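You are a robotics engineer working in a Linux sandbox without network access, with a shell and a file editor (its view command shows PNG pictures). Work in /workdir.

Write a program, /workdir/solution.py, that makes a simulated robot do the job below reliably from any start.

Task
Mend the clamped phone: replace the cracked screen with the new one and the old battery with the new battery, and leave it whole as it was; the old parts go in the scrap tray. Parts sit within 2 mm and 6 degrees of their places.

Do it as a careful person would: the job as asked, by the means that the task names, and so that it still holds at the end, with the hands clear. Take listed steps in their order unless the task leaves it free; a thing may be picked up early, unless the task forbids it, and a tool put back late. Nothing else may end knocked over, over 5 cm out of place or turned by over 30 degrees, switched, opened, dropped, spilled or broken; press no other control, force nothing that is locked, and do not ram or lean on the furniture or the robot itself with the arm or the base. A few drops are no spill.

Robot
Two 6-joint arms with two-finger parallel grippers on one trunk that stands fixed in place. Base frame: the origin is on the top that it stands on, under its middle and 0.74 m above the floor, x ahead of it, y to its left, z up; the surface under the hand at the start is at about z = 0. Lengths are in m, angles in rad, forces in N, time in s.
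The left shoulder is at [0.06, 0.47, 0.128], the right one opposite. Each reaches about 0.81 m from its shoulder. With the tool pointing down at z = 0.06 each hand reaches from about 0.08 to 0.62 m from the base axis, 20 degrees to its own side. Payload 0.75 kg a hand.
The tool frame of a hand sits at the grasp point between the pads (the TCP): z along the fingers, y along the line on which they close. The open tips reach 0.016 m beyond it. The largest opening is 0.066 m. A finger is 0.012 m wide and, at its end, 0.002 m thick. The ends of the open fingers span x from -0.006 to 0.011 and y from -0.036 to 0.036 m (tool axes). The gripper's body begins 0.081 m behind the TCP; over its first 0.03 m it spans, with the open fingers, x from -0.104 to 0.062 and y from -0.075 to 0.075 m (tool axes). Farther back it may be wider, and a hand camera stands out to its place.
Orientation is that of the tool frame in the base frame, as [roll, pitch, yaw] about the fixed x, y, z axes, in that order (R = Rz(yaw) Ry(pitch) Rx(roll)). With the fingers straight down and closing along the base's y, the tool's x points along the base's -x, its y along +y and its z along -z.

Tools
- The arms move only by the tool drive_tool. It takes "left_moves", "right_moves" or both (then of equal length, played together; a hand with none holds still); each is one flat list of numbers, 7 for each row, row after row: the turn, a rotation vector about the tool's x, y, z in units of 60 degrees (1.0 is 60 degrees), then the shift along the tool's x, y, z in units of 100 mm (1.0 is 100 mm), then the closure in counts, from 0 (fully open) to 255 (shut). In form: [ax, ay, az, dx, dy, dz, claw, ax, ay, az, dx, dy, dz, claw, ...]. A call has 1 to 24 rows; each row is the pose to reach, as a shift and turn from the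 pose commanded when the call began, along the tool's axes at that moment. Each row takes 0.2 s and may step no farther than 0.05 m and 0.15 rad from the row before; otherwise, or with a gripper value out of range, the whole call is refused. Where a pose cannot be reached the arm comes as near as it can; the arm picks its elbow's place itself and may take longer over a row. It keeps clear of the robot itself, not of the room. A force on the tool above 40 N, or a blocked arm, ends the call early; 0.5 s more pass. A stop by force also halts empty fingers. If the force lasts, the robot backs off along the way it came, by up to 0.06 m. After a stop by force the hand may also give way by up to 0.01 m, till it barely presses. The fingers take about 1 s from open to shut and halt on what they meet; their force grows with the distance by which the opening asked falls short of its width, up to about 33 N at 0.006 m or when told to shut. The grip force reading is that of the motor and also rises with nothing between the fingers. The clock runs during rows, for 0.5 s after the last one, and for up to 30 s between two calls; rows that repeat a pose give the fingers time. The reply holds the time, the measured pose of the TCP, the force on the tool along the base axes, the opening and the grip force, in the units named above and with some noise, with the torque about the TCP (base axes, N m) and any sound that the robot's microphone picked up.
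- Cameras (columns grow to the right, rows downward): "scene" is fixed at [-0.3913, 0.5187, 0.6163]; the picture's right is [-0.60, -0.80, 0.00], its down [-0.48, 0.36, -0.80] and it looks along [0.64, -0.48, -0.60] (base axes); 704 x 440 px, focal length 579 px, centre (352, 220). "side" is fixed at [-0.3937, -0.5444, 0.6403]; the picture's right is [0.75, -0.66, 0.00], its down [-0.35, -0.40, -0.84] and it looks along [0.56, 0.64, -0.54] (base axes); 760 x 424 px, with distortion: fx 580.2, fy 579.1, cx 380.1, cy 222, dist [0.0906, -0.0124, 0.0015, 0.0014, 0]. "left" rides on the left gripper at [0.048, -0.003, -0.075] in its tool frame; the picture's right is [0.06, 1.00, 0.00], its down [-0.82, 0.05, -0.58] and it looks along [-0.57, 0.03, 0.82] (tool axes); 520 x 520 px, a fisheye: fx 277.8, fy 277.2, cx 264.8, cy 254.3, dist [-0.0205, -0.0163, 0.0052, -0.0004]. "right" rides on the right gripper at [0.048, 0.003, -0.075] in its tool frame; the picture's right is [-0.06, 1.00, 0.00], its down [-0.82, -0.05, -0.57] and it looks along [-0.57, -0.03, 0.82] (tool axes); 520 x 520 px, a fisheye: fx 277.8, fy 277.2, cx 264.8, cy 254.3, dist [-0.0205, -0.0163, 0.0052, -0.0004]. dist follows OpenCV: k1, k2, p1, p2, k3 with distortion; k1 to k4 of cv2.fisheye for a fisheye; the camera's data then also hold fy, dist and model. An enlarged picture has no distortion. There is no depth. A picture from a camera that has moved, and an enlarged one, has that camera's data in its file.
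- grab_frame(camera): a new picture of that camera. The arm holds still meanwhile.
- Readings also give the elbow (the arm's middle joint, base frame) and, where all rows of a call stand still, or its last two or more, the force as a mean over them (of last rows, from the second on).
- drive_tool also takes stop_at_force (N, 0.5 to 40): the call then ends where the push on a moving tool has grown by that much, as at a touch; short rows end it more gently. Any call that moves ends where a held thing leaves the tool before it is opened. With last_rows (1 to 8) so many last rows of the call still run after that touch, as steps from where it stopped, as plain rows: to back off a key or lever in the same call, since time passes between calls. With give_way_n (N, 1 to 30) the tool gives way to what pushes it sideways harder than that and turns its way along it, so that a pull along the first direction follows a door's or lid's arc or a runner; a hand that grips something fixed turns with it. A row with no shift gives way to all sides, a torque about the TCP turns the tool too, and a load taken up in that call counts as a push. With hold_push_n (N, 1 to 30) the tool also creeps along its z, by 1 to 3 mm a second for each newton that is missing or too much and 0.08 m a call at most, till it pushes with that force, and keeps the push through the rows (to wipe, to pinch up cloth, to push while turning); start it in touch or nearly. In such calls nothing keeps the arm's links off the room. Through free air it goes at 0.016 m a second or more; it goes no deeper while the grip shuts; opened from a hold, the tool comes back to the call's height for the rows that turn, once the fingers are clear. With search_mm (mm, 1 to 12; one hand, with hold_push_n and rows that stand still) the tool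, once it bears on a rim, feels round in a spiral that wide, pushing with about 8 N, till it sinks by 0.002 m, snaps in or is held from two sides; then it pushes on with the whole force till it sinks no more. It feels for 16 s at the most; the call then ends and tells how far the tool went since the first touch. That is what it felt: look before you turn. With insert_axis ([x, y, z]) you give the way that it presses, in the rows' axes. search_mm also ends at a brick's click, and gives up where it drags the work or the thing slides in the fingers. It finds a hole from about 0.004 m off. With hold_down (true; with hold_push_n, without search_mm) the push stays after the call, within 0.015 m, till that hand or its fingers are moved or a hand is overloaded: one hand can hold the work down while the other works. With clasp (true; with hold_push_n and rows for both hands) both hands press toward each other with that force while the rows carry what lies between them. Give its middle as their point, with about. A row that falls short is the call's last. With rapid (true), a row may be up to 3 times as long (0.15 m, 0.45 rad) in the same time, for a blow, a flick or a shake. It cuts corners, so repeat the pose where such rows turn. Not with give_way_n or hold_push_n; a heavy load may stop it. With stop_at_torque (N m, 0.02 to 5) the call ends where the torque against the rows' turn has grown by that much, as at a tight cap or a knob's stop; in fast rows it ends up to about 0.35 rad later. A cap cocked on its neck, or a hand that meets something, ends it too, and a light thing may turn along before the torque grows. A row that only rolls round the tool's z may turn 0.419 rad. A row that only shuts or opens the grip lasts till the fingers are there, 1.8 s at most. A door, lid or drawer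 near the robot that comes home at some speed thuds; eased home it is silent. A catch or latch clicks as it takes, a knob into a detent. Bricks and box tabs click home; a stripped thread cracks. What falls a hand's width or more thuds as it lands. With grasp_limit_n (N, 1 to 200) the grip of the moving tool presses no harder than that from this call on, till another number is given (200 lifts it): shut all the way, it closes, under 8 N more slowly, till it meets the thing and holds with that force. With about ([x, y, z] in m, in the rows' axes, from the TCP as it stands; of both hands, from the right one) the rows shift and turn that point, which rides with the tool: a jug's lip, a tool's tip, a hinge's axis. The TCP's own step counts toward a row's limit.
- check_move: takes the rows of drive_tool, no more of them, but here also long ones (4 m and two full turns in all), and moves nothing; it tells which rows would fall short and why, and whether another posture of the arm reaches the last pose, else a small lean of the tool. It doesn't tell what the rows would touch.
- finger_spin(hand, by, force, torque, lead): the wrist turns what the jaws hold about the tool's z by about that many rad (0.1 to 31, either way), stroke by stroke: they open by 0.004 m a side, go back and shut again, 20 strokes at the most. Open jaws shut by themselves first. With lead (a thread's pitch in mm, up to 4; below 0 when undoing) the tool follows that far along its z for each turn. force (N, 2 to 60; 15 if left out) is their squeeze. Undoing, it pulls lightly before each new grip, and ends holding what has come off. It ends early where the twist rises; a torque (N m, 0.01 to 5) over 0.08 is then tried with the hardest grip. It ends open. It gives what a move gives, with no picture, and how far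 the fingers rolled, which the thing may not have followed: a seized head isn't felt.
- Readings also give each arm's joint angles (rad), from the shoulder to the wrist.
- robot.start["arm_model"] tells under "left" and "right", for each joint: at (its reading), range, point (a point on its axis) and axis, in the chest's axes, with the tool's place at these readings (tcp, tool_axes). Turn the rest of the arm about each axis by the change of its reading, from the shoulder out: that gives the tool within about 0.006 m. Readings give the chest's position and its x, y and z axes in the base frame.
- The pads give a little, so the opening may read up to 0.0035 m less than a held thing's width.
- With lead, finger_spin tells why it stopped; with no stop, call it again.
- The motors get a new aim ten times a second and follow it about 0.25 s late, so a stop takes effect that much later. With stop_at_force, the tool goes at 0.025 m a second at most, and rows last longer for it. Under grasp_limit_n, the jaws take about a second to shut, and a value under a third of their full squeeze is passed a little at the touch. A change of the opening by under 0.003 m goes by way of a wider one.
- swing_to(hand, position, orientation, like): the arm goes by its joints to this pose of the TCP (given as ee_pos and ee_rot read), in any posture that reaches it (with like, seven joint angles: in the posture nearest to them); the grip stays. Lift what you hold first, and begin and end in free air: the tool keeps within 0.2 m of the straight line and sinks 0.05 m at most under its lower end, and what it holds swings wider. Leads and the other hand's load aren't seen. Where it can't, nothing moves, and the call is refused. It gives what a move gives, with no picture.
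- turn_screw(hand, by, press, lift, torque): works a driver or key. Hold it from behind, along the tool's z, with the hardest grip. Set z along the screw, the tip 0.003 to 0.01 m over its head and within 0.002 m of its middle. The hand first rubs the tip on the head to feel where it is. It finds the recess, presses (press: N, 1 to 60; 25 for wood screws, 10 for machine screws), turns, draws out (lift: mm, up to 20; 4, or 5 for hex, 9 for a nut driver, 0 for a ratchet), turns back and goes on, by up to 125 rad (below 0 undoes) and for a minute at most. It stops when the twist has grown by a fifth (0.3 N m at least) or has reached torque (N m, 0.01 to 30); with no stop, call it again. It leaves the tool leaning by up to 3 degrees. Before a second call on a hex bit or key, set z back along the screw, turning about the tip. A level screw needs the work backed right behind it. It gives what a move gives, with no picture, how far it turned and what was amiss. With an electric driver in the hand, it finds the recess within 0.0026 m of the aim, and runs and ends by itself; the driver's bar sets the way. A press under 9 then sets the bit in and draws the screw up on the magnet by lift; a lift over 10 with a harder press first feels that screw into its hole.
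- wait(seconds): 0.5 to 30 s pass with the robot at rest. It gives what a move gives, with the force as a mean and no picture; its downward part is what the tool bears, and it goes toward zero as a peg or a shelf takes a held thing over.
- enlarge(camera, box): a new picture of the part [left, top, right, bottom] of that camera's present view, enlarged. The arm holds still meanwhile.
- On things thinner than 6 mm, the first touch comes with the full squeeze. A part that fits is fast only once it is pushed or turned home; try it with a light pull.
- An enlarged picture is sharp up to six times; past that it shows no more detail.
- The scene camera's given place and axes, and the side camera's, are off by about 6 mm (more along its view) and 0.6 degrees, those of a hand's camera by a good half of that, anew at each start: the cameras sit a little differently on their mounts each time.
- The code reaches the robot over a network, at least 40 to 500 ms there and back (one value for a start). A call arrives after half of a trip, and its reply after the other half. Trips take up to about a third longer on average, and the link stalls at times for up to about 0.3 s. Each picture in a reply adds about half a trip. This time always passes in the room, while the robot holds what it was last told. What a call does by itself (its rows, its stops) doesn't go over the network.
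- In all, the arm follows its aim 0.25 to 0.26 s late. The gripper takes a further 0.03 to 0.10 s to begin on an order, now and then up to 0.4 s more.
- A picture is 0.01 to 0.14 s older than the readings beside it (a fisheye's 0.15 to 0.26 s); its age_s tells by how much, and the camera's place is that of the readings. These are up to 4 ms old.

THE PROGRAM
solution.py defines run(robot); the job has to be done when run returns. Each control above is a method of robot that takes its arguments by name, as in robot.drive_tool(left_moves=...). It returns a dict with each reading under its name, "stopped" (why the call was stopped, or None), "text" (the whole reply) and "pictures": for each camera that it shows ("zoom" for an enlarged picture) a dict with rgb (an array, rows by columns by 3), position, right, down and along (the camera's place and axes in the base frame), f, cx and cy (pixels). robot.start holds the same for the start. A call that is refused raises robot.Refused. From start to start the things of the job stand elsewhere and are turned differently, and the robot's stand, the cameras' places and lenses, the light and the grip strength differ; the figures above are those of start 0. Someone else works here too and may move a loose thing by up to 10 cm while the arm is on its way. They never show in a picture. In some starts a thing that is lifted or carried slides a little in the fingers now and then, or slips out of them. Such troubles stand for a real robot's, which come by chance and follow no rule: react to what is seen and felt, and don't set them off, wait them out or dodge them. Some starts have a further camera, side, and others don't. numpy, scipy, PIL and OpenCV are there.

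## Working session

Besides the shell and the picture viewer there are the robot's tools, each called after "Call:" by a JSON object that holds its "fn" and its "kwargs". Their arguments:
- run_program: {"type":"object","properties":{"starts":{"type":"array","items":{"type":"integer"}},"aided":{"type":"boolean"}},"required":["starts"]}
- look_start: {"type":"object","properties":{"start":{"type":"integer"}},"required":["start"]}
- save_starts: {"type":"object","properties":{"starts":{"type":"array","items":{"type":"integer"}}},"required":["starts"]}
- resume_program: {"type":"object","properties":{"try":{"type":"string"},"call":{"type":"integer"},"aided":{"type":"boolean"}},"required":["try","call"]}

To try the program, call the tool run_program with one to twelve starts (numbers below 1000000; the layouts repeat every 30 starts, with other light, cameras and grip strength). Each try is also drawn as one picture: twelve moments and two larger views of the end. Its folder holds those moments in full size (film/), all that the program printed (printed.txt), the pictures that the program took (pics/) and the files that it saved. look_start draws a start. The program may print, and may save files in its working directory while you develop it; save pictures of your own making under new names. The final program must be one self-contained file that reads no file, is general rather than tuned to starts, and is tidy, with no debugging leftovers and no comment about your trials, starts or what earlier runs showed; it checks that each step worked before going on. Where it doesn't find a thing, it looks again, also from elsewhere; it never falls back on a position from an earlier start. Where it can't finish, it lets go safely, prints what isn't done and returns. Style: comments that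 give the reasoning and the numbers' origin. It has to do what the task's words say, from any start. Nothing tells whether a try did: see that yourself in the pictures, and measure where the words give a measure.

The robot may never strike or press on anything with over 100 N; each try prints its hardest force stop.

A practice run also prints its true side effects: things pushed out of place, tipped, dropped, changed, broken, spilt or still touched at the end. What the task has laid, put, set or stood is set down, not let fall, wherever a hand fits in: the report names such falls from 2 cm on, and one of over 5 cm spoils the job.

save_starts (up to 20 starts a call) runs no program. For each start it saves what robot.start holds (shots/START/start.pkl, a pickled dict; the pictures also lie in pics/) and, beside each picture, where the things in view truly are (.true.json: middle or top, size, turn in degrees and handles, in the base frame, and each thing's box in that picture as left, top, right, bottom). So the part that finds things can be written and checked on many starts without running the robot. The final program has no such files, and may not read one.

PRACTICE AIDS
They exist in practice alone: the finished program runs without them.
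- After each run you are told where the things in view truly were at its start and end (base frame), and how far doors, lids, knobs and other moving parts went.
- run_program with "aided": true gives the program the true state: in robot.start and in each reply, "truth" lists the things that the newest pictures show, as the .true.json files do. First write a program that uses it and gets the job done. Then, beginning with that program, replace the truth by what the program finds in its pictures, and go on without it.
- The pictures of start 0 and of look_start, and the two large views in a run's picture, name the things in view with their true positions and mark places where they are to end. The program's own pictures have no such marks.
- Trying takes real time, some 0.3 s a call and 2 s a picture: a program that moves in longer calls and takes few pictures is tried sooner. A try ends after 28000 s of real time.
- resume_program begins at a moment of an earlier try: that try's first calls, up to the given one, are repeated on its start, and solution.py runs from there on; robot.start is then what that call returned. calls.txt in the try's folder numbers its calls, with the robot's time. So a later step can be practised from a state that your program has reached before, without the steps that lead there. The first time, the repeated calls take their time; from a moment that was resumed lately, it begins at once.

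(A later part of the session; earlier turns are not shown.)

```bash
cd /workdir; sed -n 1,290p src/5_job.py
```

```text
# --------------------------------------------------------------------------------------------- job

CRUISE = 42  # the fingertips' height on the way: 13 mm over the phone, yet no long fall for a part that slips
FOUND = 0.65  # true finds agree by 0.75 or more, false ones by 0.55 at most
RESTS = {"right": (280, -340, 180), "left": (280, 340, 180)}
# From 200 mm up a camera sees a strip of bench 220 mm deep and 600 mm wide; these strips overlap.
CLOSE_LOOKS = [(30, 0, 110), (0, 50, 140), (60, -50, 140), (-20, -30, 110)]
LOOKOUTS = {"right": [(280, -90, 200), (400, -60, 200), (170, -190, 200)],
            "left": [(300, 210, 200), (190, 190, 200), (410, 210, 200), (90, 210, 200), (190, 20, 200)]}


class Job:
    def __init__(self, robot):
        self.ear = Ear()
        self.right, self.left = self.hands = Hand(robot, "right", self.ear), Hand(robot, "left", self.ear)
        self.clamp = Thing("clamp", clamp_shapes(), (40, 98), symmetric=True)
        self.tray = tray()
        self.close_looks = cycle(CLOSE_LOOKS)
        self.old_screen, self.new_screen = screen("cracked screen", False), screen("new screen", True)
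        self.old_battery, self.new_battery = battery("old battery", False), battery("new battery", True)
        self.coil, self.bracket = coil(), bracket()
        self.parts = [self.old_screen, self.new_screen, self.old_battery, self.new_battery, self.coil, self.bracket]

    def steps(self):
        return [
            ("find the phone, the tray and the spares", self.survey),
            ("scrap the cracked screen", lambda: self.scrap(self.old_screen)),
            ("look inside the phone", self.look_inside),
            ("take out the coil plate", lambda: self.park(self.coil)),
            ("take out the bracket", lambda: self.park(self.bracket)),
            ("scrap the old battery", lambda: self.scrap(self.old_battery)),
            ("put in the new battery", lambda: self.install(self.new_battery)),
            ("put back the bracket", lambda: self.install(self.bracket)),
            ("put back the coil plate", lambda: self.install(self.coil)),
            ("put on the new screen", lambda: self.install(self.new_screen)),
            ("see that the old parts are still in the tray", self.check_tray),
        ]

    # ----------------------------------------------------------------------------------- moving

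    def travel(self, hand, goal):
        """Take the hand to a goal at cruising height or above, with the other hand out of its way."""
        self.rest(self.other(hand))
        self.cruise(hand, goal)

    def nearer(self, pose):
        return min(self.hands, key=lambda hand: hand.reach(pose[:3, 3]))

    def other(self, hand):
        return self.left if hand is self.right else self.right

    def clamp_x(self):
        """How far out the clamp stands, or the least that it can; the leaflet's foot is 210 mm or more behind it."""
        return 190 if self.clamp.pose is None else self.clamp.pose[0, 3]

    def view_from(self, hand, place, aside=0.0):
        self.travel(hand, hand.viewpoint(np.array(place, float), aside))
        return self.look(hand)[0]

    def rest(self, hand):
        goal = pose_of(RESTS[hand.side], OUTWARD)
        if apart(hand.tip, goal) > 30:
            self.cruise(hand, goal)

    def cruise(self, hand, goal):
        if hand.tip[2, 3] < CRUISE - 3:
            hand.glide(at_height(hand.tip, CRUISE))
        if abs(hand.yaw_to(goal)) > 0.5:
            # Turning, the gripper sweeps 130 mm around it. That is clear of the robot's mast from
            # x = 190 on, and of whatever stands behind the boards up to 60 mm beyond the clamp.
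            place = (hand.tip + goal)[:3, 3] / 2
            place[0] = np.clip(place[0], 190, self.clamp_x() + 60)
            joints = hand.chain.backward(pose_of(place, hand.tip[:3, :3]), hand.joints + hand.errors)
            for roll in (hand.joints[5], hand.joints_for(goal)[5]):
                joints[5] = roll + hand.errors[5]
                hand.glide(hand.chain.forward(joints)[0])
        hand.glide(goal)

    def steer(self, hand, part, goal, half, tolerance):
        """Go to a goal that depends on what is seen, till a look from there confirms it."""
        for _ in range(5):
            hand.settle(goal(), half, np.array(tolerance))
            self.sight(hand, part)
            if hand.is_at(goal(), half, 1.3 * np.array(tolerance)):
                return
        raise Trouble(f"the hand would not line up with the {part.name}")

    # ----------------------------------------------------------------------------------- seeing

    def others(self, thing):
        return [other for other in (self.clamp, self.tray, *self.parts) if other is not thing and not other.lost]

    def look(self, hand, focus=None):
        """Take pictures; where they show the clamp, put the hand's readings right by it."""
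        if hand.part:
            hand.part.pose = hand.tip @ hand.hold
        views = hand.look(focus.corners(14) if focus else None)
        if self.clamp.fixed and apart(hand.tip, self.clamp.pose) < 80 + hand.tip[2, 3] / 2:
            seen, score = follow(views, self.clamp, self.clamp.pose, hand.doubt(), self.others(self.clamp))
            if score > 0.55:
                hand.correct(self.clamp.pose @ inverse(seen), views)
        if hand.part:
            hand.part.pose = hand.tip @ hand.hold
        return views

    def sight(self, hand, thing, spread=(3, 0.02), least=0.5):
        """Measure a thing that is about where it is believed to be; under the least agreement it is lost."""
        views, others = self.look(hand, thing), self.others(thing)
        if thing.fixed:
            return
        if thing is hand.part:
            if not hand.grasp.square:
                return
            spread = (0.5, 3, 1.5, 0.04, 0.02, 0.01)  # it can slide and swing between the pads, but no more
        pose, score = follow(views, thing, thing.pose, spread, others)
        if score < FOUND and thing is not hand.part:  # far from the clamp, the hand's own place may be 20 mm off
            guess, sure = search(views[0], thing, thing.pose[:3, 3], 40, others)
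            if sure > FOUND:
                pose, score = follow(views, thing, facing(guess, pose) if thing.symmetric else guess, (2, 0.02), others)
        thing.lost = score < least
        if thing.lost:
            raise Trouble(f"the {thing.name} is not where it was")
        thing.pose = pose
        if thing is hand.part:
            hand.hold = inverse(hand.tip) @ pose

    def find(self, thing, hand):
        """Search for a lost thing: from close by if it has been seen before, then from every lookout."""
        if thing.lost and thing.pose is not None:
            self.search_near(thing, thing.pose)
        for each in (hand, self.other(hand)):
            for place in LOOKOUTS[each.side]:
                if thing.lost:
                    view = self.view_from(each, place)
                    pose, score = search(view, thing, np.r_[view.pose[:2, 3] + (30, 0), thing.top], 240, self.others(thing))
                    if score > 0.9 and thing.pose is None:
                        thing.pose, thing.lost = pose, False
                    elif score > FOUND:  # from one side, a picture on the leaflet can pass for the thing
                        self.search_near(thing, pose)
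        if thing.lost:
            raise Trouble(f"the {thing.name} is nowhere to be seen")

    def search_near(self, thing, pose):
        """Look around a pose from three sides, and from others next time, since reflections hide edges."""
        hand, last = self.nearer(pose), pose[:2, 3]
        views = [self.view_from(hand, (np.clip(last[0], 60, self.clamp_x() + 100) + ahead, last[1] + aside, height))
                 for ahead, aside, height in islice(self.close_looks, 3)]
        heights = [thing.top] + [17, 28] * isinstance(thing, Part)  # it may lean on the phone or lie on it
        pose, score = search_jointly(views, thing, last, 130, heights, self.others(thing))
        if score > 0.58:
            thing.pose, thing.lost = pose, False

    def survey(self):
        for hand in self.hands:
            hand.relax()
        for hand in self.hands:
            places = iter(LOOKOUTS[hand.side])
            while not hand.find_fingers():
                place = next(places, None)
                if place is None:
                    raise Trouble(f"the {hand.side} camera doesn't show its fingers")
                self.travel(hand, hand.viewpoint(np.array(place, float)))
        if not self.clamp.fixed:
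            self.clamp.lost = True
            self.find(self.clamp, self.right)
            self.square_up(self.left)
            self.right.correct(self.clamp.pose @ inverse(self.clamp_from(self.right)), [])
            self.clamp.fixed = True
            self.take_as_seated(self.old_screen)
        self.find(self.tray, self.right)
        self.find(self.new_battery, self.left)
        self.find(self.new_screen, self.left)

    def take_as_seated(self, part):
        part.pose, part.fixed, part.lost = self.clamp.pose @ part.seat, True, False
        self.ear.snapped = False

    def clamp_from(self, hand, aside=0.0):
        """The clamp's pose as this hand, unaware of its errors, sees it from 130 mm up."""
        self.travel(hand, hand.viewpoint(self.clamp.pose[:3, 3] * (1, 1, 0) + (28, 0, 130), aside))
        pose, score = search(hand.look()[0], self.clamp, self.clamp.pose[:3, 3] * (1, 1, 0), 60)
        if score < FOUND:
            raise Trouble(f"the {hand.side} hand doesn't see the clamp")
        return facing(pose, np.eye(4))

    def square_up(self, hand):
        """Fix the clamp's pose on the bench; from here on it is the mark that both hands go by.

        The camera's heading is read several degrees off, but the hand's path is read truly; so the
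        clamp's heading comes from one move of the hand, as read and as seen against the clamp.
        """
        read, seen = [], []
        for aside in (45, -45):
            pose = self.clamp_from(hand, aside)
            read.append(hand.tip[:3, 3])
            seen.append(carry(inverse(pose), read[-1]))
        angles = [np.arctan2(*(last - first)[1::-1]) for first, last in (read, seen)]
        rotation = turn((angles[0] - angles[1]) * UP)
        self.clamp.pose = at_height(pose_of(np.mean(read, axis=0) - rotation @ np.mean(seen, axis=0), rotation), 0)
        hand.correct(self.clamp.pose @ inverse(pose), [])

    def look_inside(self):
        """Tell the open phone's ends apart."""
        hand, inside = self.nearer(self.clamp.pose), Thing("inside", inside_shapes())
        view = self.view_from(hand, self.clamp.pose[:3, 3] + (35, 0, 70))
        ways = self.clamp.pose, half_turned(self.clamp.pose)
        scores = [agreement([view], inside, pose) for pose in ways]
        if max(scores) < min(scores) + 0.2:
            raise Trouble("the phone's inside doesn't show which end is which")
        self.clamp.pose = ways[np.argmax(scores)]
        self.clamp.shapes += inside.shapes
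        for part in (self.coil, self.bracket, self.old_battery):
            self.take_as_seated(part)

    def free_spot(self, part):
        """A pose on the bench near the clamp where the part and the fingers meet nothing else."""
        hand, half, cell = self.nearer(part.pose), (240, 240), 4
        extent = np.max([abs(shape.points[:, :2]).max(axis=0) for shape in part.shapes], axis=0)
        footprint = np.ones(2 * ((extent + (17, 10)) // cell).astype(int)[::-1] + 1, np.uint8)  # with the fingers
        grasps = [grasp.pose for grasp in part.square_grasps() if grasp.pose[1, 3] == 0]
        for back, aside in ((20, 0), (110, 0), (60, 130), (60, -130)):
            view = self.view_from(hand, self.clamp.pose[:3, 3] + (-back, aside, 200))
            plan, seen = view.plan(self.clamp.pose, half, cell)
            # Shade changes the bench's colour by a tenth; a board is lighter by a third.
            bare = seen & (abs(plan / np.median(plan[seen], axis=0) - 1).max(axis=2) < 0.17)
            fits = cv2.erode(bare.astype(np.uint8), footprint, borderValue=0)
            room = cell * cv2.distanceTransform(fits, cv2.DIST_L2, 5)
            best = np.inf, None
            for place, spare in zip(grid(half, cell)[::3, ::3].reshape(-1, 3), room[::3, ::3].ravel()):
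                if spare > 0:
                    spot = self.clamp.pose @ pose_of(place + part.thickness * UP)
                    cost = min(self.strain(hand, spot @ grasp) for grasp in grasps)
                    best = min(best, (cost + apart(spot, part.pose) / 50 - min(spare, 20) / 5, spot), key=cost_of)
            if best[0] < 20:
                return best[1]
        raise Trouble(f"the bench has no room for the {part.name}")

    # --------------------------------------------------------------------------------- handling

    def strain(self, hand, pose):
        """What it costs the hand to stand at the pose: a long reach, a twisted wrist, the mast close by."""
        try:
            roll = abs(hand.joints_for(pose)[5])
        except Trouble:
            return np.inf
        reach = hand.reach(pose[:3, 3])
        return (reach / 100 + max(0, reach - EASY_REACH) / 3 + roll + 100 * max(0, roll - 2.85)
                + max(0, 25 - hand.room(pose)))

    def choose_grasp(self, part, targets):
        """The hand and the grasp that serve best both where the part lies and at one of the targets."""
        options = []
        for grasp in part.grasps():
            depth = part.free_depth(grasp, self.others(part))
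            cost = (np.linalg.norm(grasp.pose[:2, 3]) / 4 + (0 if grasp.square else 15 + grasp.rise / 3)
                    + 3 * (part.bite - depth) + 20 * (depth < FIRM_DEPTH) + 20 * sum(map(grasp.is_like, part.failed)))
            options += [(cost, hand, grasp) for hand in self.hands]
        best = np.inf, None, None
        for cost, hand, grasp in sorted(options, key=cost_of):
            if cost < best[0]:
                cost += self.strain(hand, part.pose @ grasp.pose)
                if grasp.square:
                    cost += min(self.strain(hand, target @ grasp.pose) for target in targets)
                best = min(best, (cost, hand, grasp), key=cost_of)
        if best[1] is None:
            raise Trouble(f"no hand can take the {part.name} where it lies")
        return best[1:]

    def approach(self, part, targets):
        """Bring an open hand over the part; gives the hand and the grasp that are best after a close look."""
        for looks, spread in enumerate(((4, 0.04), (2, 0.02), (2, 0.02))):
            hand, grasp = self.choose_grasp(part, targets)
            goal = at_height(part.pose @ grasp.pose, max(CRUISE, part.pose[2, 3] + 25))
            if looks and hand.is_at(goal, (20, 20), 15) and abs(hand.opening - grasp.opening) < 1.5:
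                break
            part.lost = not part.fixed  # till it is seen there
            self.travel(hand, goal)
            hand.open_to(grasp.opening)
            self.sight(hand, part, spread)
        return hand, grasp

    def shove(self, part):
        """Push a part that lies against the clamp along its length, if that helps; gives whether it was done."""
        start, shift = part.best_shove(self.others(part))
        if start is None or part.pose[2, 3] > 20:  # on the phone it would be pushed against the other parts
            return False
        hand, start = min(product(self.hands, (start, half_turned(start))), key=lambda pair: self.strain(*pair))
        self.travel(hand, at_height(start, CRUISE))
```

```bash
cd /workdir; sed -n 290,540p src/5_job.py
```

```text
        self.travel(hand, at_height(start, CRUISE))
        self.sight(hand, part)
        hand.open_to(0)
        part.lost, part.failed = True, []
        hand.glide(raised(start, 8), stride=8)
        hand.touch_down(start, (2, 5), (2, 2, 1))
        hand.glide(pose_of(shift + 6 * unit(shift)) @ start, stride=3)  # the first 6 mm close the gap
        hand.glide(raised(pose_of(shift) @ start, 8), stride=4)
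        return True

    def straddle(self, hand, part, grasp):
        """Lower the open fingers around the part."""
        def goal(height):
            return part.pose @ grasp.pose @ pose_of(-height * UP)

        tips = grasp.width / 2, 5
        hand.glide(goal(grasp.rise + 8))
        self.sight(hand, part)
        self.steer(hand, part, lambda: goal(grasp.rise + 3), tips, (0.7, 1.2, 1.0))
        if not part.fixed:
            part.failed.append(grasp)  # till it has worked
        for _ in range(2):
            hand.touch_down(goal(-part.bite), tips, (1.5, 2, 0.6))
            self.sight(hand, part)
            depth = offset(hand.tip, goal(0))[2]
            if abs(depth - part.bite) < 0.7:
                break
        # Where the tips have landed on what the part lies on, the depth is seen as 2.7 to 3.7 mm.
        # A slanting hand lands on one finger, and if it bears down it sinks as that finger closes its 3 mm.
        gain = np.clip(part.bite - depth, 0, 3 * abs(goal(0)[2, 1]))
        if not 2.2 - gain < depth < part.bite + 0.9:
            raise Trouble(f"the fingertips are {depth:.1f} mm down the sides of the {part.name}")
        if gain > 0.6:
            hand.push(2)

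    def grip(self, hand, part, grasp):
        """Close the fingers on the part and draw it out from under whatever overhangs it."""
        depth = part.free_depth(grasp, self.others(part))
        # Down to -4 mm the way is clear enough for a gentle try.
        if (depth < 1.5 or any(map(grasp.is_like, part.failed))) and self.shove(part) or depth < -4:
            part.lost = True
            raise Trouble(f"the fingers had no room beside the {part.name}")
        self.straddle(hand, part, grasp)
        way_out, part.fixed = part.way_out(self.others(part)), False
        hand.open_to(0)
        if not -4 < hand.opening - grasp.width < 1 + grasp.rise / 2:  # the pads give by up to 3.5 mm
            part.lost = True
            raise Trouble(f"the fingers closed to {hand.opening:.1f} mm on the {part.name}")
        if grasp.square:  # the pads have centred the part and turned it square to themselves
            miss = offset(part.pose @ grasp.pose, hand.tip) * (1, 0, 1, 1, 1, 0)
            hand.hold = nudged(np.eye(4), miss) @ inverse(grasp.pose)
        else:  # it is carried as if it lay level on its lowest corner
            hand.hold = inverse(hand.tip) @ at_height(level(part.pose), part.corners()[:, 2].min())
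        hand.part, hand.grasp, hand.taken_at = part, grasp, pose_of(way_out) @ hand.tip
        if way_out.any():
            hand.glide(raised(hand.taken_at, 1), stride=2)

    def lift(self, hand, targets):
        """Raise what the hand has gripped and level it; gives the target that the hand reaches best."""
        part = hand.part
        hand.glide(self.over(hand, level(hand.tip @ hand.hold), 3), stride=3)
        if hand.tip[2, 3] < CRUISE - 8:
            raise Trouble(f"the {part.name} does not come up")
        part.failed = []
        self.sight(hand, part)
        return min(targets, key=lambda target: self.strain(hand, target @ inverse(hand.hold)))

    def over(self, hand, target, extra=0):
        """The hand's pose that has its part at cruising height over the target."""
        return at_height(target, CRUISE + hand.part.bite + extra) @ inverse(hand.hold)

    def fetch(self, part, targets):
        """Pick the part up squarely, so that it can be laid at one of the targets; gives the hand and that target."""
        hand, grasp = self.approach(part, targets)
        if not grasp.square:
            self.park(part)
            hand, grasp = self.approach(part, targets)
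        if not grasp.square:
            raise Trouble(f"the {part.name} can't be taken squarely")
        self.grip(hand, part, grasp)
        return hand, self.lift(hand, targets)

    def let_go(self, hand):
        """Open the fingers where they are and draw them up."""
        part, hand.part = hand.part, None
        part.pose, part.lost = hand.tip @ hand.hold, not hand.grasp.square
        hand.open_to(hand.grasp.opening if hand.grasp.square else FULL_OPENING)
        hand.glide(at_height(hand.tip, CRUISE + 8), stride=8)

    def set_down(self, hand, target):
        part = hand.part
        self.travel(hand, self.over(hand, target))
        self.sight(hand, part, least=0)  # over something dark it may show badly, and a few mm don't matter here
        hand.glide(raised(target, 6) @ inverse(hand.hold), stride=8)
        hand.touch_down(raised(target, -0.5) @ inverse(hand.hold), part.half, (3, 3, 3))
        self.let_go(hand)
        if part.lost:
            self.find(part, hand)
        else:
            self.sight(hand, part)

    def lay_in(self, part):
        """Bring the part to its seat in the phone."""
        seat = self.clamp.pose @ part.seat
        hand, seat = self.fetch(part, (seat, half_turned(seat)) if part.symmetric else (seat,))

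        def goal(height):
            return raised(seat, height) @ inverse(hand.hold)

        # From right above, a held screen hides the clamp; so the hand takes its bearings from beside it.
        for aside in (40, 0) if part is self.new_screen else (0,):
            self.travel(hand, pose_of((-aside, 0, 0)) @ self.over(hand, seat))
            self.sight(hand, part)
        self.steer(hand, part, lambda: goal(part.hover + 3), part.half, (1.5, 1.5, 2.5))
        self.steer(hand, part, lambda: goal(part.hover), part.half, (0.5, 0.5, 1.2))
        # Any move may land a mm or two aside, so the last one is checked too. The fingers open while
        # they still bear down, as that keeps the part between its guides.
        for _ in range(4):
            hand.step(goal(0))
            if self.ear.snapped or hand.is_at(goal(0), part.half, (0.9, 0.9, 2.5)):
                hand.push(3)
                if self.ear.snapped or hand.is_at(goal(0), part.half, (1.1, 1.1, 2.5)):
                    break
        self.let_go(hand)
        self.sight(hand, part)
        if part.clicks and not self.ear.snapped and self.off_seat(part) < 2.5:
            self.press(hand, part)

    def press(self, hand, part):
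        """Press the part with the shut fingertips, harder step by step, till its catch takes."""
        top = pose_of(part.pose[:3, 3], hand.tip[:3, :3])
        hand.open_to(0)
        self.look(hand, part)
        hand.glide(raised(top, 3), stride=8)
        hand.touch_down(top, (2, 5), (2, 2, 1))
        for force in (4, 8, 12, 16):
            if not self.ear.snapped:
                hand.push(force)
        hand.relax()
        hand.glide(at_height(hand.tip, CRUISE + 8), stride=8)
        hand.open_to(hand.grasp.opening)
        self.sight(hand, part)

    # ------------------------------------------------------------------------------------ steps
    # Each step begins from whatever an earlier attempt has left, and ends by checking its result.

    def in_tray(self, part):
        """Whether all of the part is inside the tray's rim and below it."""
        corners = carry(inverse(self.tray.pose), part.corners())
        return np.all(abs(corners[:, :2]) < self.tray.half + 3) and corners[:, 2].mean() < 0

    def off_seat(self, part):
        """How far the part's worst corner is from its place in the phone."""
        seat = self.clamp.pose @ part.seat
        corners = carry(inverse(facing(seat, part.pose) if part.symmetric else seat), part.corners())
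        return np.linalg.norm(corners - carry(inverse(part.pose), part.corners()), axis=1).max()

    def scrap(self, part):
        def targets():
            aside = -21 if part is self.old_screen else 35  # side by side, with a finger's room between
            pose = facing(self.tray.pose, np.eye(4)) @ pose_of((aside, 0, part.thickness - 20))
            return pose, half_turned(pose)

        self.find(self.tray, self.right)
        self.find(part, self.right)
        if not self.in_tray(part):
            hand, target = self.fetch(part, targets())
            # From 55 mm farther back the camera sees the tray's near corners past the part.
            self.travel(hand, self.over(hand, target, 3) @ pose_of((55, 0, 0)))
            self.sight(hand, self.tray, (4, 0.02), FOUND)
            self.set_down(hand, facing(targets()[0], target))
        if not self.in_tray(part):
            raise Trouble(f"the {part.name} is not inside the tray")

    def check_tray(self):
        old_parts = self.old_screen, self.old_battery
        for part in old_parts:
            self.scrap(part)
        self.travel(self.right, self.right.viewpoint(self.tray.pose[:3, 3] + (30, 0, 80)))
        for thing in (self.tray, *old_parts):
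            self.sight(self.right, thing, (4, 0.04))
        if not all(map(self.in_tray, old_parts)):
            raise Trouble("an old part is no longer inside the tray")

    def park(self, part):
        self.find(part, self.right)
        spot = self.free_spot(part)
        targets = spot, half_turned(spot)
        hand, grasp = self.approach(part, targets)
        self.grip(hand, part, grasp)
        self.set_down(hand, self.lift(hand, targets))

    def install(self, part):
        def is_home():
            if part.clicks:
                return self.ear.snapped and self.off_seat(part) < 2.5
            return self.off_seat(part) < 1.5

        self.find(part, self.left)
        if not is_home():
            self.lay_in(part)
        if not is_home():
            silence = " and has not clicked" * (part.clicks and not self.ear.snapped)
            raise Trouble(f"the {part.name} lies {self.off_seat(part):.1f} mm off its place{silence}")
        self.take_as_seated(part)

    def recover(self):
        """After a trouble: put back what is still held, free the fingers and lift them."""
        for hand in self.hands:
            hand.relax()
            if hand.part:
                part = hand.part
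                self.cruise(hand, at_height(hand.taken_at, CRUISE))
                hand.glide(raised(hand.taken_at, 2), stride=8)
                self.let_go(hand)
                part.lost = True
            elif hand.tip[2, 3] < CRUISE - 3:
                hand.open_to(hand.opening + 6)
                hand.glide(at_height(hand.tip, CRUISE + 8), stride=8)
            hand.open_to(FULL_OPENING)


def attempt(robot, job, step):
    """Try a step till it works, twelve times at most; gives whether it did."""
    for _ in range(12):
        try:
            step()
            return True
        except (Trouble, robot.Refused) as trouble:
            print(f"Trying again: {trouble}.")
        for _ in range(3):
            try:
                job.recover()
                break
            except (Trouble, robot.Refused) as trouble:
                print(f"While clearing up: {trouble}.")
    return False


def run(robot):
    job = Job(robot)
    steps = job.steps()
    while steps and attempt(robot, job, steps[0][1]):
        steps.pop(0)
    attempt(robot, job, lambda: [job.rest(hand) for hand in job.hands])
    print("Not done: " + "; ".join(name for name, _ in steps) + "." if steps else "The phone is mended.")
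```

```bash
cd /workdir; cat dev/hooks.py; cat dev/drop.py; cat dev/v.py; cat dev/brief.sh; cat dev/sub.py; ls runs | tail -20
```

```text
# ======================================================================== DEV HOOKS (not in the final)
import pickle, traceback, time as _time
np.set_printoptions(precision=2, suppress=True, linewidth=190)
DEV = dict(calls=0, time=0, truth={}, pics=0, log=[], last=None)
def say(*a):
    with open('dev.txt', 'a') as f: print('[%3d %5.1f]' % (DEV['calls'], DEV['time']), *a, file=f)
    if a[0].startswith(('STOPPED', 'END')): print(DEV['calls'], *a)
def deg(e): return '%s %s' % (np.round(e[:3], 2), np.round(np.degrees(e[3:]), 1))
class Spy:
    def __init__(s, robot): s._r = robot; s.start = robot.start; s.Refused = robot.Refused
    def __getattr__(s, name):
        def call(**kw):
            r = getattr(s._r, name)(**kw); DEV['calls'] += 1; DEV['time'] = r.get('time_s', DEV['time'])
            if 'right_ee_pos' in r: DEV['last'] = r
            for t in r.get('truth', []) or []:
                if 'centre' in t: DEV['truth'][t['name']] = t
            if r.get('heard'): say('HEARD', r['heard'])
            if r.get('stopped'): say('STOPPED', r['stopped'])
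            DEV['log'].append((DEV['calls'], name, kw, {k: v for k, v in r.items() if k not in ('pictures', 'text', 'truth')}))
            return r
        return call
def draw_dev(view, thing, pose, covers):
    im = np.ascontiguousarray((255 * view.light[:, :, ::-1] ** (0.7 / 2.2) * np.where(view.clear, 1, .75)[..., None]).astype(np.uint8))
    if pose is not None:
        e = Edges(view, thing, pose, covers).seek(2)
        for a, m, w in zip(e.pixels, e.misses(pose), e.strength):
            cv2.circle(im, tuple(int(round(v * 16)) for v in a), 14, (0, 255, 0) if abs(m) < 1.2 and w > .2 else (0, 0, 255), -1, cv2.LINE_AA, 4)
    return im
SIGHTS = []
def TRUE_NAME(thing): return {'bracket': 'connector bracket'}.get(thing.name, thing.name)
_vi, _vb = View.__init__, View.blank_fingers
def _view_init(self, picture, pose): _vi(self, picture, pose); self.key = (list(picture['position']), picture['f'], picture['cx'], float(picture['rgb'][::16, ::16].sum())); self.blank = None
def _view_blank(self, tip, opening): _vb(self, tip, opening); self.blank = (inverse(self.pose) @ tip, opening)
View.__init__, View.blank_fingers = _view_init, _view_blank
def record(kind, views, thing, expected, pose, score, covers):
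    SIGHTS.append(dict(kind=kind, call=DEV['calls'], name=thing.name, poses=[v.pose.copy() for v in views], keys=[v.key for v in views], blanks=[v.blank for v in views], args=DEV.get('args'), inside=len(JOB.clamp.shapes) > len(clamp_shapes()), expected=expected, pose=pose, score=score, covers=[(c.name, c.pose.copy()) for c in covers], shapes=len(thing.shapes), truth=DEV['truth'].get(TRUE_NAME(thing))))
    if OPT.get('draw', 1) and (score < OPT.get('draw_below', 2)):
        cv2.imwrite('o%04d_%s.jpg' % (DEV['calls'], thing.name.replace(' ', '_')), np.hstack([draw_dev(v, thing, pose, covers) for v in views]))
_follow = follow
def follow(views, thing, expected, spread, covers=()):
    DEV['args'] = spread
    pose, score = _follow(views, thing, expected, spread, covers)
    say('   follow %-14s %.2f' % (thing.name, score), 'moved', deg(offset(pose, expected)), ('in clamp ' + deg(offset(pose, JOB.clamp.pose))) if thing is not JOB.clamp and JOB.clamp.pose is not None else '')
    record('follow', views, thing, expected, pose, score, covers)
    return pose, score
_search = search
def search(view, thing, place, radius, covers=()):
    DEV['args'] = (place, radius)
    pose, score = _search(view, thing, place, radius, covers)
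    say('   search %-14s %.2f' % (thing.name, score), None if pose is None else (pose[:3, 3].round(1), round(np.degrees(heading(pose)), 1), round(np.degrees(tilt(pose)), 1)), DEV['truth'].get(TRUE_NAME(thing), {}).get('centre'))
    record('search', [view], thing, None, pose, score, covers)
    return pose, score
_jointly = search_jointly
def search_jointly(views, thing, *a):
    pose, score = _jointly(views, thing, *a)
    say('   JOINT  %-14s %.2f' % (thing.name, score), None if pose is None else (pose[:3, 3].round(1), round(np.degrees(heading(pose)), 1), round(np.degrees(tilt(pose)), 1)), [DEV['truth'].get(TRUE_NAME(thing), {}).get(k) for k in ('centre', 'yaw', 'tilt')])
    return pose, score
def wrap(cls, name, after):
    old = getattr(cls, name)
    def new(self, *a, **kw):
        c = DEV['calls']; out = old(self, *a, **kw); after(self, DEV['calls'] - c, out, *a, **kw); return out
    setattr(cls, name, new)
def force(h): return DEV['last'][h.side + '_contact_force']
wrap(Hand, 'settle', lambda h, n, out, goal, *a: n and say('  settle', h.side, n, deg(offset(h.tip, goal))))
wrap(Hand, 'touch_down', lambda h, n, out, goal, *a: say('  touch', h.side, n, deg(offset(h.tip, goal))))
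wrap(Hand, 'glide', lambda h, n, out, goal, *a, **k: say('  glide', h.side, goal[:3, 3].round(0), 'j6 %.2f' % h.joints[5], deg(offset(h.tip, goal))))
wrap(Hand, 'push', lambda h, n, out, f, *g: say('  push', f, 'tip', deg(offset(h.tip, JOB.clamp.pose))[:24], force(h), h.opening))
wrap(Hand, 'open_to', lambda h, n, out, w: say('  open', h.side, w, '->', round(h.opening, 1), DEV['last'][h.side + '_grasp_force']))
wrap(Hand, 'find_fingers', lambda h, n, out: say('  fingers', h.side, out, h.mount[:3, 3].round(1)))
wrap(Job, 'choose_grasp', lambda j, n, out, part, *a: say(' grasp', part.name, out[0].side, 'square' if out[1].square else 'UPRIGHT', 'at %s width %.1f rise %.1f depth %.1f' % (out[1].pose[:2, 3].round(), out[1].width, out[1].rise, part.free_depth(out[1], j.others(part)))))
wrap(Job, 'sight', lambda j, n, out, hand, thing, *a, **k: thing is hand.part and say('   hold', deg(offset(hand.hold, inverse(hand.grasp.pose)))))
wrap(Hand, 'step', lambda h, n, out, goal: OPT.get('steps') and say('    step', deg(offset(h.tip, goal))))
wrap(Part, 'best_shove', lambda j, n, out, o: say('  SHOVE', out[0] is not None and (out[0][:3, 3].round(), out[1].round())))
wrap(Part, 'way_out', lambda j, n, out, o: out.any() and say('  WAYOUT', out))
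wrap(Job, 'off_seat', lambda j, n, out, part: say('   off_seat %.2f' % out))
def things(job): return [job.clamp, job.tray] + job.parts
def state(job):
    return dict(calls=DEV['calls'], start={k: v for k, v in job.right.robot.start.items()}, things={t.name: {k: v for k, v in t.__dict__.items() if k in ('pose', 'top', 'lost', 'fixed')} for t in things(job)}, inside=len(job.clamp.shapes) > len(clamp_shapes()),
                job={k: v for k, v in job.__dict__.items() if isinstance(v, (dict, int, float, str, set))},
                hands={h.side: dict({k: v for k, v in h.__dict__.items() if k not in ('robot', 'chain', 'part', 'ear', 'grasp')}, part=h.part and h.part.name) for h in job.hands})
def restore(spy, file):
    S = pickle.load(open(file, 'rb')); now = spy.start; spy.start = S['start']; job = Job(spy); DEV['calls'] = S['calls']; DEV['last'] = now
    named = {t.name: t for t in things(job)}
    for n, d in S['things'].items(): named[n].lost = d['pose'] is None; named[n].__dict__.update(d); named[n].fixed = d.get('fixed', d.get('seated') or n == 'clamp')
    if S['inside']: job.clamp.shapes += inside_shapes()
    job.__dict__.update(S['job'])
    for h in job.hands:
        d = S['hands'][h.side]; h.__dict__.update(d); h.part = named.get(d['part'])
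    return job
_steps = Job.steps
def steps(self):
    out = []
    for k, (name, step) in enumerate(_steps(self)):
        if k < OPT.get('first', 0) or k > OPT.get('last', 99): continue
        def go(k=k, name=name, step=step):
            DEV['step'] = k; say('==== STEP', k, name); pickle.dump(state(self), open('state%d_%d.pkl' % (k, DEV['calls']), 'wb'))
            try: step()
            except Trouble as t: say('!!!! TROUBLE', t); raise
            say('   errors', [(h.errors * 1e3).round(0) for h in self.hands], 'shortfall', [(h.shortfall[1:] * 1e3).round(1).tolist() for h in self.hands])
        out.append((name, go))
    return out
Job.steps = steps
_run, _Job = run, Job
def run(robot):
    global JOB, Job
    spy = Spy(robot); t0 = _time.process_time()
    if OPT.get('auto'):
        import glob, os, re
        def distance(file):
            S = pickle.load(open(file, 'rb'))
            return sum(abs(S['hands'][k]['joints'] - np.array(spy.start[k + '_joint angles'])[TURNING]).sum() for k in ('left', 'right'))
        OPT['state'] = min(('/workdir/runs/%s.pkl' % n for n in OPT['auto']), key=distance)
        OPT['first'] = int(re.search(r'state(\d+)_', OPT['state']).group(1)); OPT['first'] = OPT['from99'] if OPT['first'] == 99 else OPT['first']; OPT['last'] = OPT['first'] + OPT.get('more', 0)
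        print(OPT['state'], distance(OPT['state']))
    JOB = restore(spy, OPT['state']) if OPT.get('state') else _Job(spy)
    Job = lambda robot: JOB
    try: (OPT.get('main') or _run)(spy)
    except Exception as e: print('CRASH', repr(e), [f.name for f in traceback.extract_tb(e.__traceback__)][2:]); say('CRASH', traceback.format_exc())
    finally:
        pickle.dump(dict(log=DEV['log'], sights=SIGHTS), open('log.pkl', 'wb')); pickle.dump(state(JOB), open('state99_%d.pkl' % DEV['calls'], 'wb'))
        say('END cpu %.0f' % (_time.process_time() - t0))

# ---- forced drops (dev only)
import random
_spy_get = Spy.__getattr__
DROPS = dict(count={}, rng=None)
def _dropping(s, name):
    call = _spy_get(s, name)
    if name != 'drive_tool': return call
    def drive(**kw):
        (key, moves), = [(k, v) for k, v in kw.items() if k.endswith('_moves')]
        hand = JOB.left if key.startswith('left') else JOB.right
        if DROPS['rng'] is None: DROPS['rng'] = random.Random(int(1e4 * s.start['left_ee_pos'][0]) + OPT.get('seed', 0))
        rows = np.reshape(moves, (-1, 7)).copy(); rng = DROPS['rng']
        if hand.part and np.linalg.norm(rows[-1, 3:5]) > 0.3 and rows[0, 6] == 255:
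            tag = (DEV.get('step'), hand.part.name)
            tcp = hand.tcp_at(hand.command)
            places = carry(inverse(JOB.clamp.pose) @ tcp, 100 * rows[:-4, 3:6])
            near = [k for k, p in enumerate(places) if abs(p[0]) < 75 and abs(p[1]) < 190]
            if DROPS['count'].get(tag, 0) < OPT.get('drops', 1) and near:
                DROPS['count'][tag] = DROPS['count'].get(tag, 0) + 1
                k = rng.choice(near)
                # stop at a random point of that row, and open there
                rows = rows[:k + 1]; before = rows[-2] if k else np.r_[np.zeros(6), 255]
                rows[-1, :6] = before[:6] + rng.random() * (rows[-1, :6] - before[:6])
                last = rows[-1].copy(); last[6] = int(255 * max(0, 1 - (hand.grasp.opening + 8) / 66))
                if k and rng.random() < 0.7:  # on the move
                    last[:6] += rows[-2, :6] - (rows[-3, :6] if k > 1 else 0)
                rows = np.vstack([rows, last, last, last])[:24]
                flat = rows.ravel().tolist()
                for i in range(6, len(flat), 7): flat[i] = int(flat[i])
                call(**{key: flat})
                r = dict(call(**{key: [0, 0, 0, 0, 0, -0.1, int(last[6])] * 2 + [0, 0, 0, 0, 0, -0.1, 255] * 3})); r['stopped'] = 'forced drop'
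                say('FORCED', hand.part.name, places[k].round())
                return r
        return call(**kw)
    return drive
Spy.__getattr__ = _dropping
_search_near = Job.search_near
def search_near(self, thing, pose):
    if OPT.get('extra') and DEV.get('seen_drop') != sum(DROPS['count'].values()):
        DEV['seen_drop'] = sum(DROPS['count'].values()); last = thing.pose[:2, 3]
        for ahead, aside, height in OPT['extra']:
            view = self.view_from(self.nearer(thing.pose), (np.clip(last[0] + ahead, 60, 420), last[1] + aside, height))
            DEV['args'] = thing.pose.copy(); record('extra', [view], thing, thing.pose, None, 2, self.others(thing))
        t = DEV['truth'].get(thing.name if thing.name != 'bracket' else 'connector bracket', {})
        say('FELL', thing.name, t.get('centre') and (1000 * np.array(t['centre']) - np.array(PHONE())).round(), t.get('yaw'), t.get('tilt'))
    _search_near(self, thing, pose)
Job.search_near = search_near
def PHONE():
    p = JOB.clamp.pose[:3, 3]
    return [193 + 50 * round((p[0] - 193) / 50), 10 + 50 * round((p[1] - 10) / 50), 0]
import sys,glob,json,pickle,time; sys.path.insert(0,'/workdir/dev')
from mont import mont
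from plot import panel,save
for f in sorted(glob.glob('/workdir/src/*.py')): exec(compile(open(f).read(),f,'exec'))
np.set_printoptions(precision=2,suppress=True,linewidth=170)
def load(f):
    f=f.replace('.png','').replace('.json','')
    p=json.load(open(f+'.json')); p['rgb']=cv2.imread(f+'.png')[:,:,::-1].copy(); p['file']=f
    for k in ('position','right','down','along','dist'):
        if k in p: p[k]=np.array(p[k],float)
    return p
def draw(view,items,scale=1,gamma=0.7):
    im=cv2.resize((255*(view.light[:,:,::-1])**(gamma/2.2)*np.where(view.clear,1,.75)[...,None]).astype(np.uint8),None,fx=scale,fy=scale,interpolation=cv2.INTER_CUBIC)
    for thing,pose,*cov in items:
        e=Edges(view,thing,pose,cov[0] if cov else ()).seek(2)
        for a,m,w in zip(e.pixels,e.misses(pose),e.strength):
            cv2.circle(im,tuple(int(round(v*16)) for v in (a+.5)*scale-.5),14,(0,255,0) if abs(m)<1.2 and w>.2 else (0,0,255),-1,cv2.LINE_AA,4)
    return im
def truth(s):
    seen={}
    for f in glob.glob('/workdir/shots/%d/pics/*.true.json'%(s%30)):
        for t in json.load(open(f))['things']:
            if 'centre' in t: seen[t['name']+('' if t['name']!='parts board' else str(t['size'][0]))]=t
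    return seen
def all_things(inside=True):
    ts=[Thing("clamp",clamp_shapes()+(inside_shapes() if inside else []),(40,98),symmetric=True),tray(),screen("cracked screen",False),screen("new screen",True),battery("old battery",False),battery("new battery",True),coil(),bracket()]
    return {t.name:t for t in ts}
_index={}
def sights(run):
    run=glob.glob('/workdir/runs/'+run+'*')[0]
    L=pickle.load(open(run+'/log.pkl','rb'))['sights']
    _index[run]=[(f,json.load(open(f))) for f in sorted(glob.glob(run+'/pics/*.json')) if 'true' not in f]
    for s in L: s['run']=run
    return L
def replay(s):
    """views, thing, covers of a recorded sighting"""
    views=[]
    for pose,key,blank in zip(s['poses'],s['keys'],s['blanks']):
        c=[f for f,j in _index[s['run']] if np.allclose(j['position'],key[0],atol=2e-4) and abs(j['f']-key[1])<.2]
        ps=[load(f) for f in c]; p=min(ps,key=lambda p:abs(float(p['rgb'][::16,::16].sum())-key[3]))
        v=View(p,pose); v.file=p['file']
        if blank: v.blank_fingers(pose@blank[0],blank[1])
        views.append(v)
    T=all_things(s['inside']); covers=[]; T['clamp'].fixed=s['call']>20
    for n,p in s['covers']: T[n].pose=p; covers.append(T[n])
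    return views,T[s['name']],covers
def deg(e): return '%s %s' % (np.round(e[:3], 2), np.round(np.degrees(e[3:]), 1))
#!/bin/sh
# brief.sh RUN : per start, the sounds, troubles, holds, seats
for d in /workdir/runs/$1*; do echo "== $(basename $d)"; grep -h 'FORCED\|JOINT\|HEARD\|TROUBLE\|off_seat\|STEP\|CRASH' $d/dev.txt | sed 's/^\[ *\([0-9]*\) *[0-9.]*\] */\1:/; s/==== STEP \([0-9]*\).*/\n S\1/; s/HEARD //; s/off_seat /o/; s/!!!! TROUBLE/!!/' | tr '\n' ' ' | sed 's/[0-9]*:  S/ | S/g'; echo; done
def sub(p,pairs):
    p='/workdir/'+p; s=open(p).read()
    for a,b in pairs:
        assert s.count(a)==1,(p,a,s.count(a))
        s=s.replace(a,b)
    open(p,'w').write(s)
def between(p,a,b,new):
    p='/workdir/'+p; s=open(p).read()
    i=s.index(a); j=s.index(b,i+1) if b else len(s)
    open(p,'w').write(s[:i]+new+s[j:])
050_start45
050_start47
050_start48
051_start49
051_start50
051_start51
051_start52
051_start53
051_start54
051_start56
051_start58
051_start60
052_start61
052_start62
052_start63
052_start64
052_start65
052_start66
052_start67
052_start68
```

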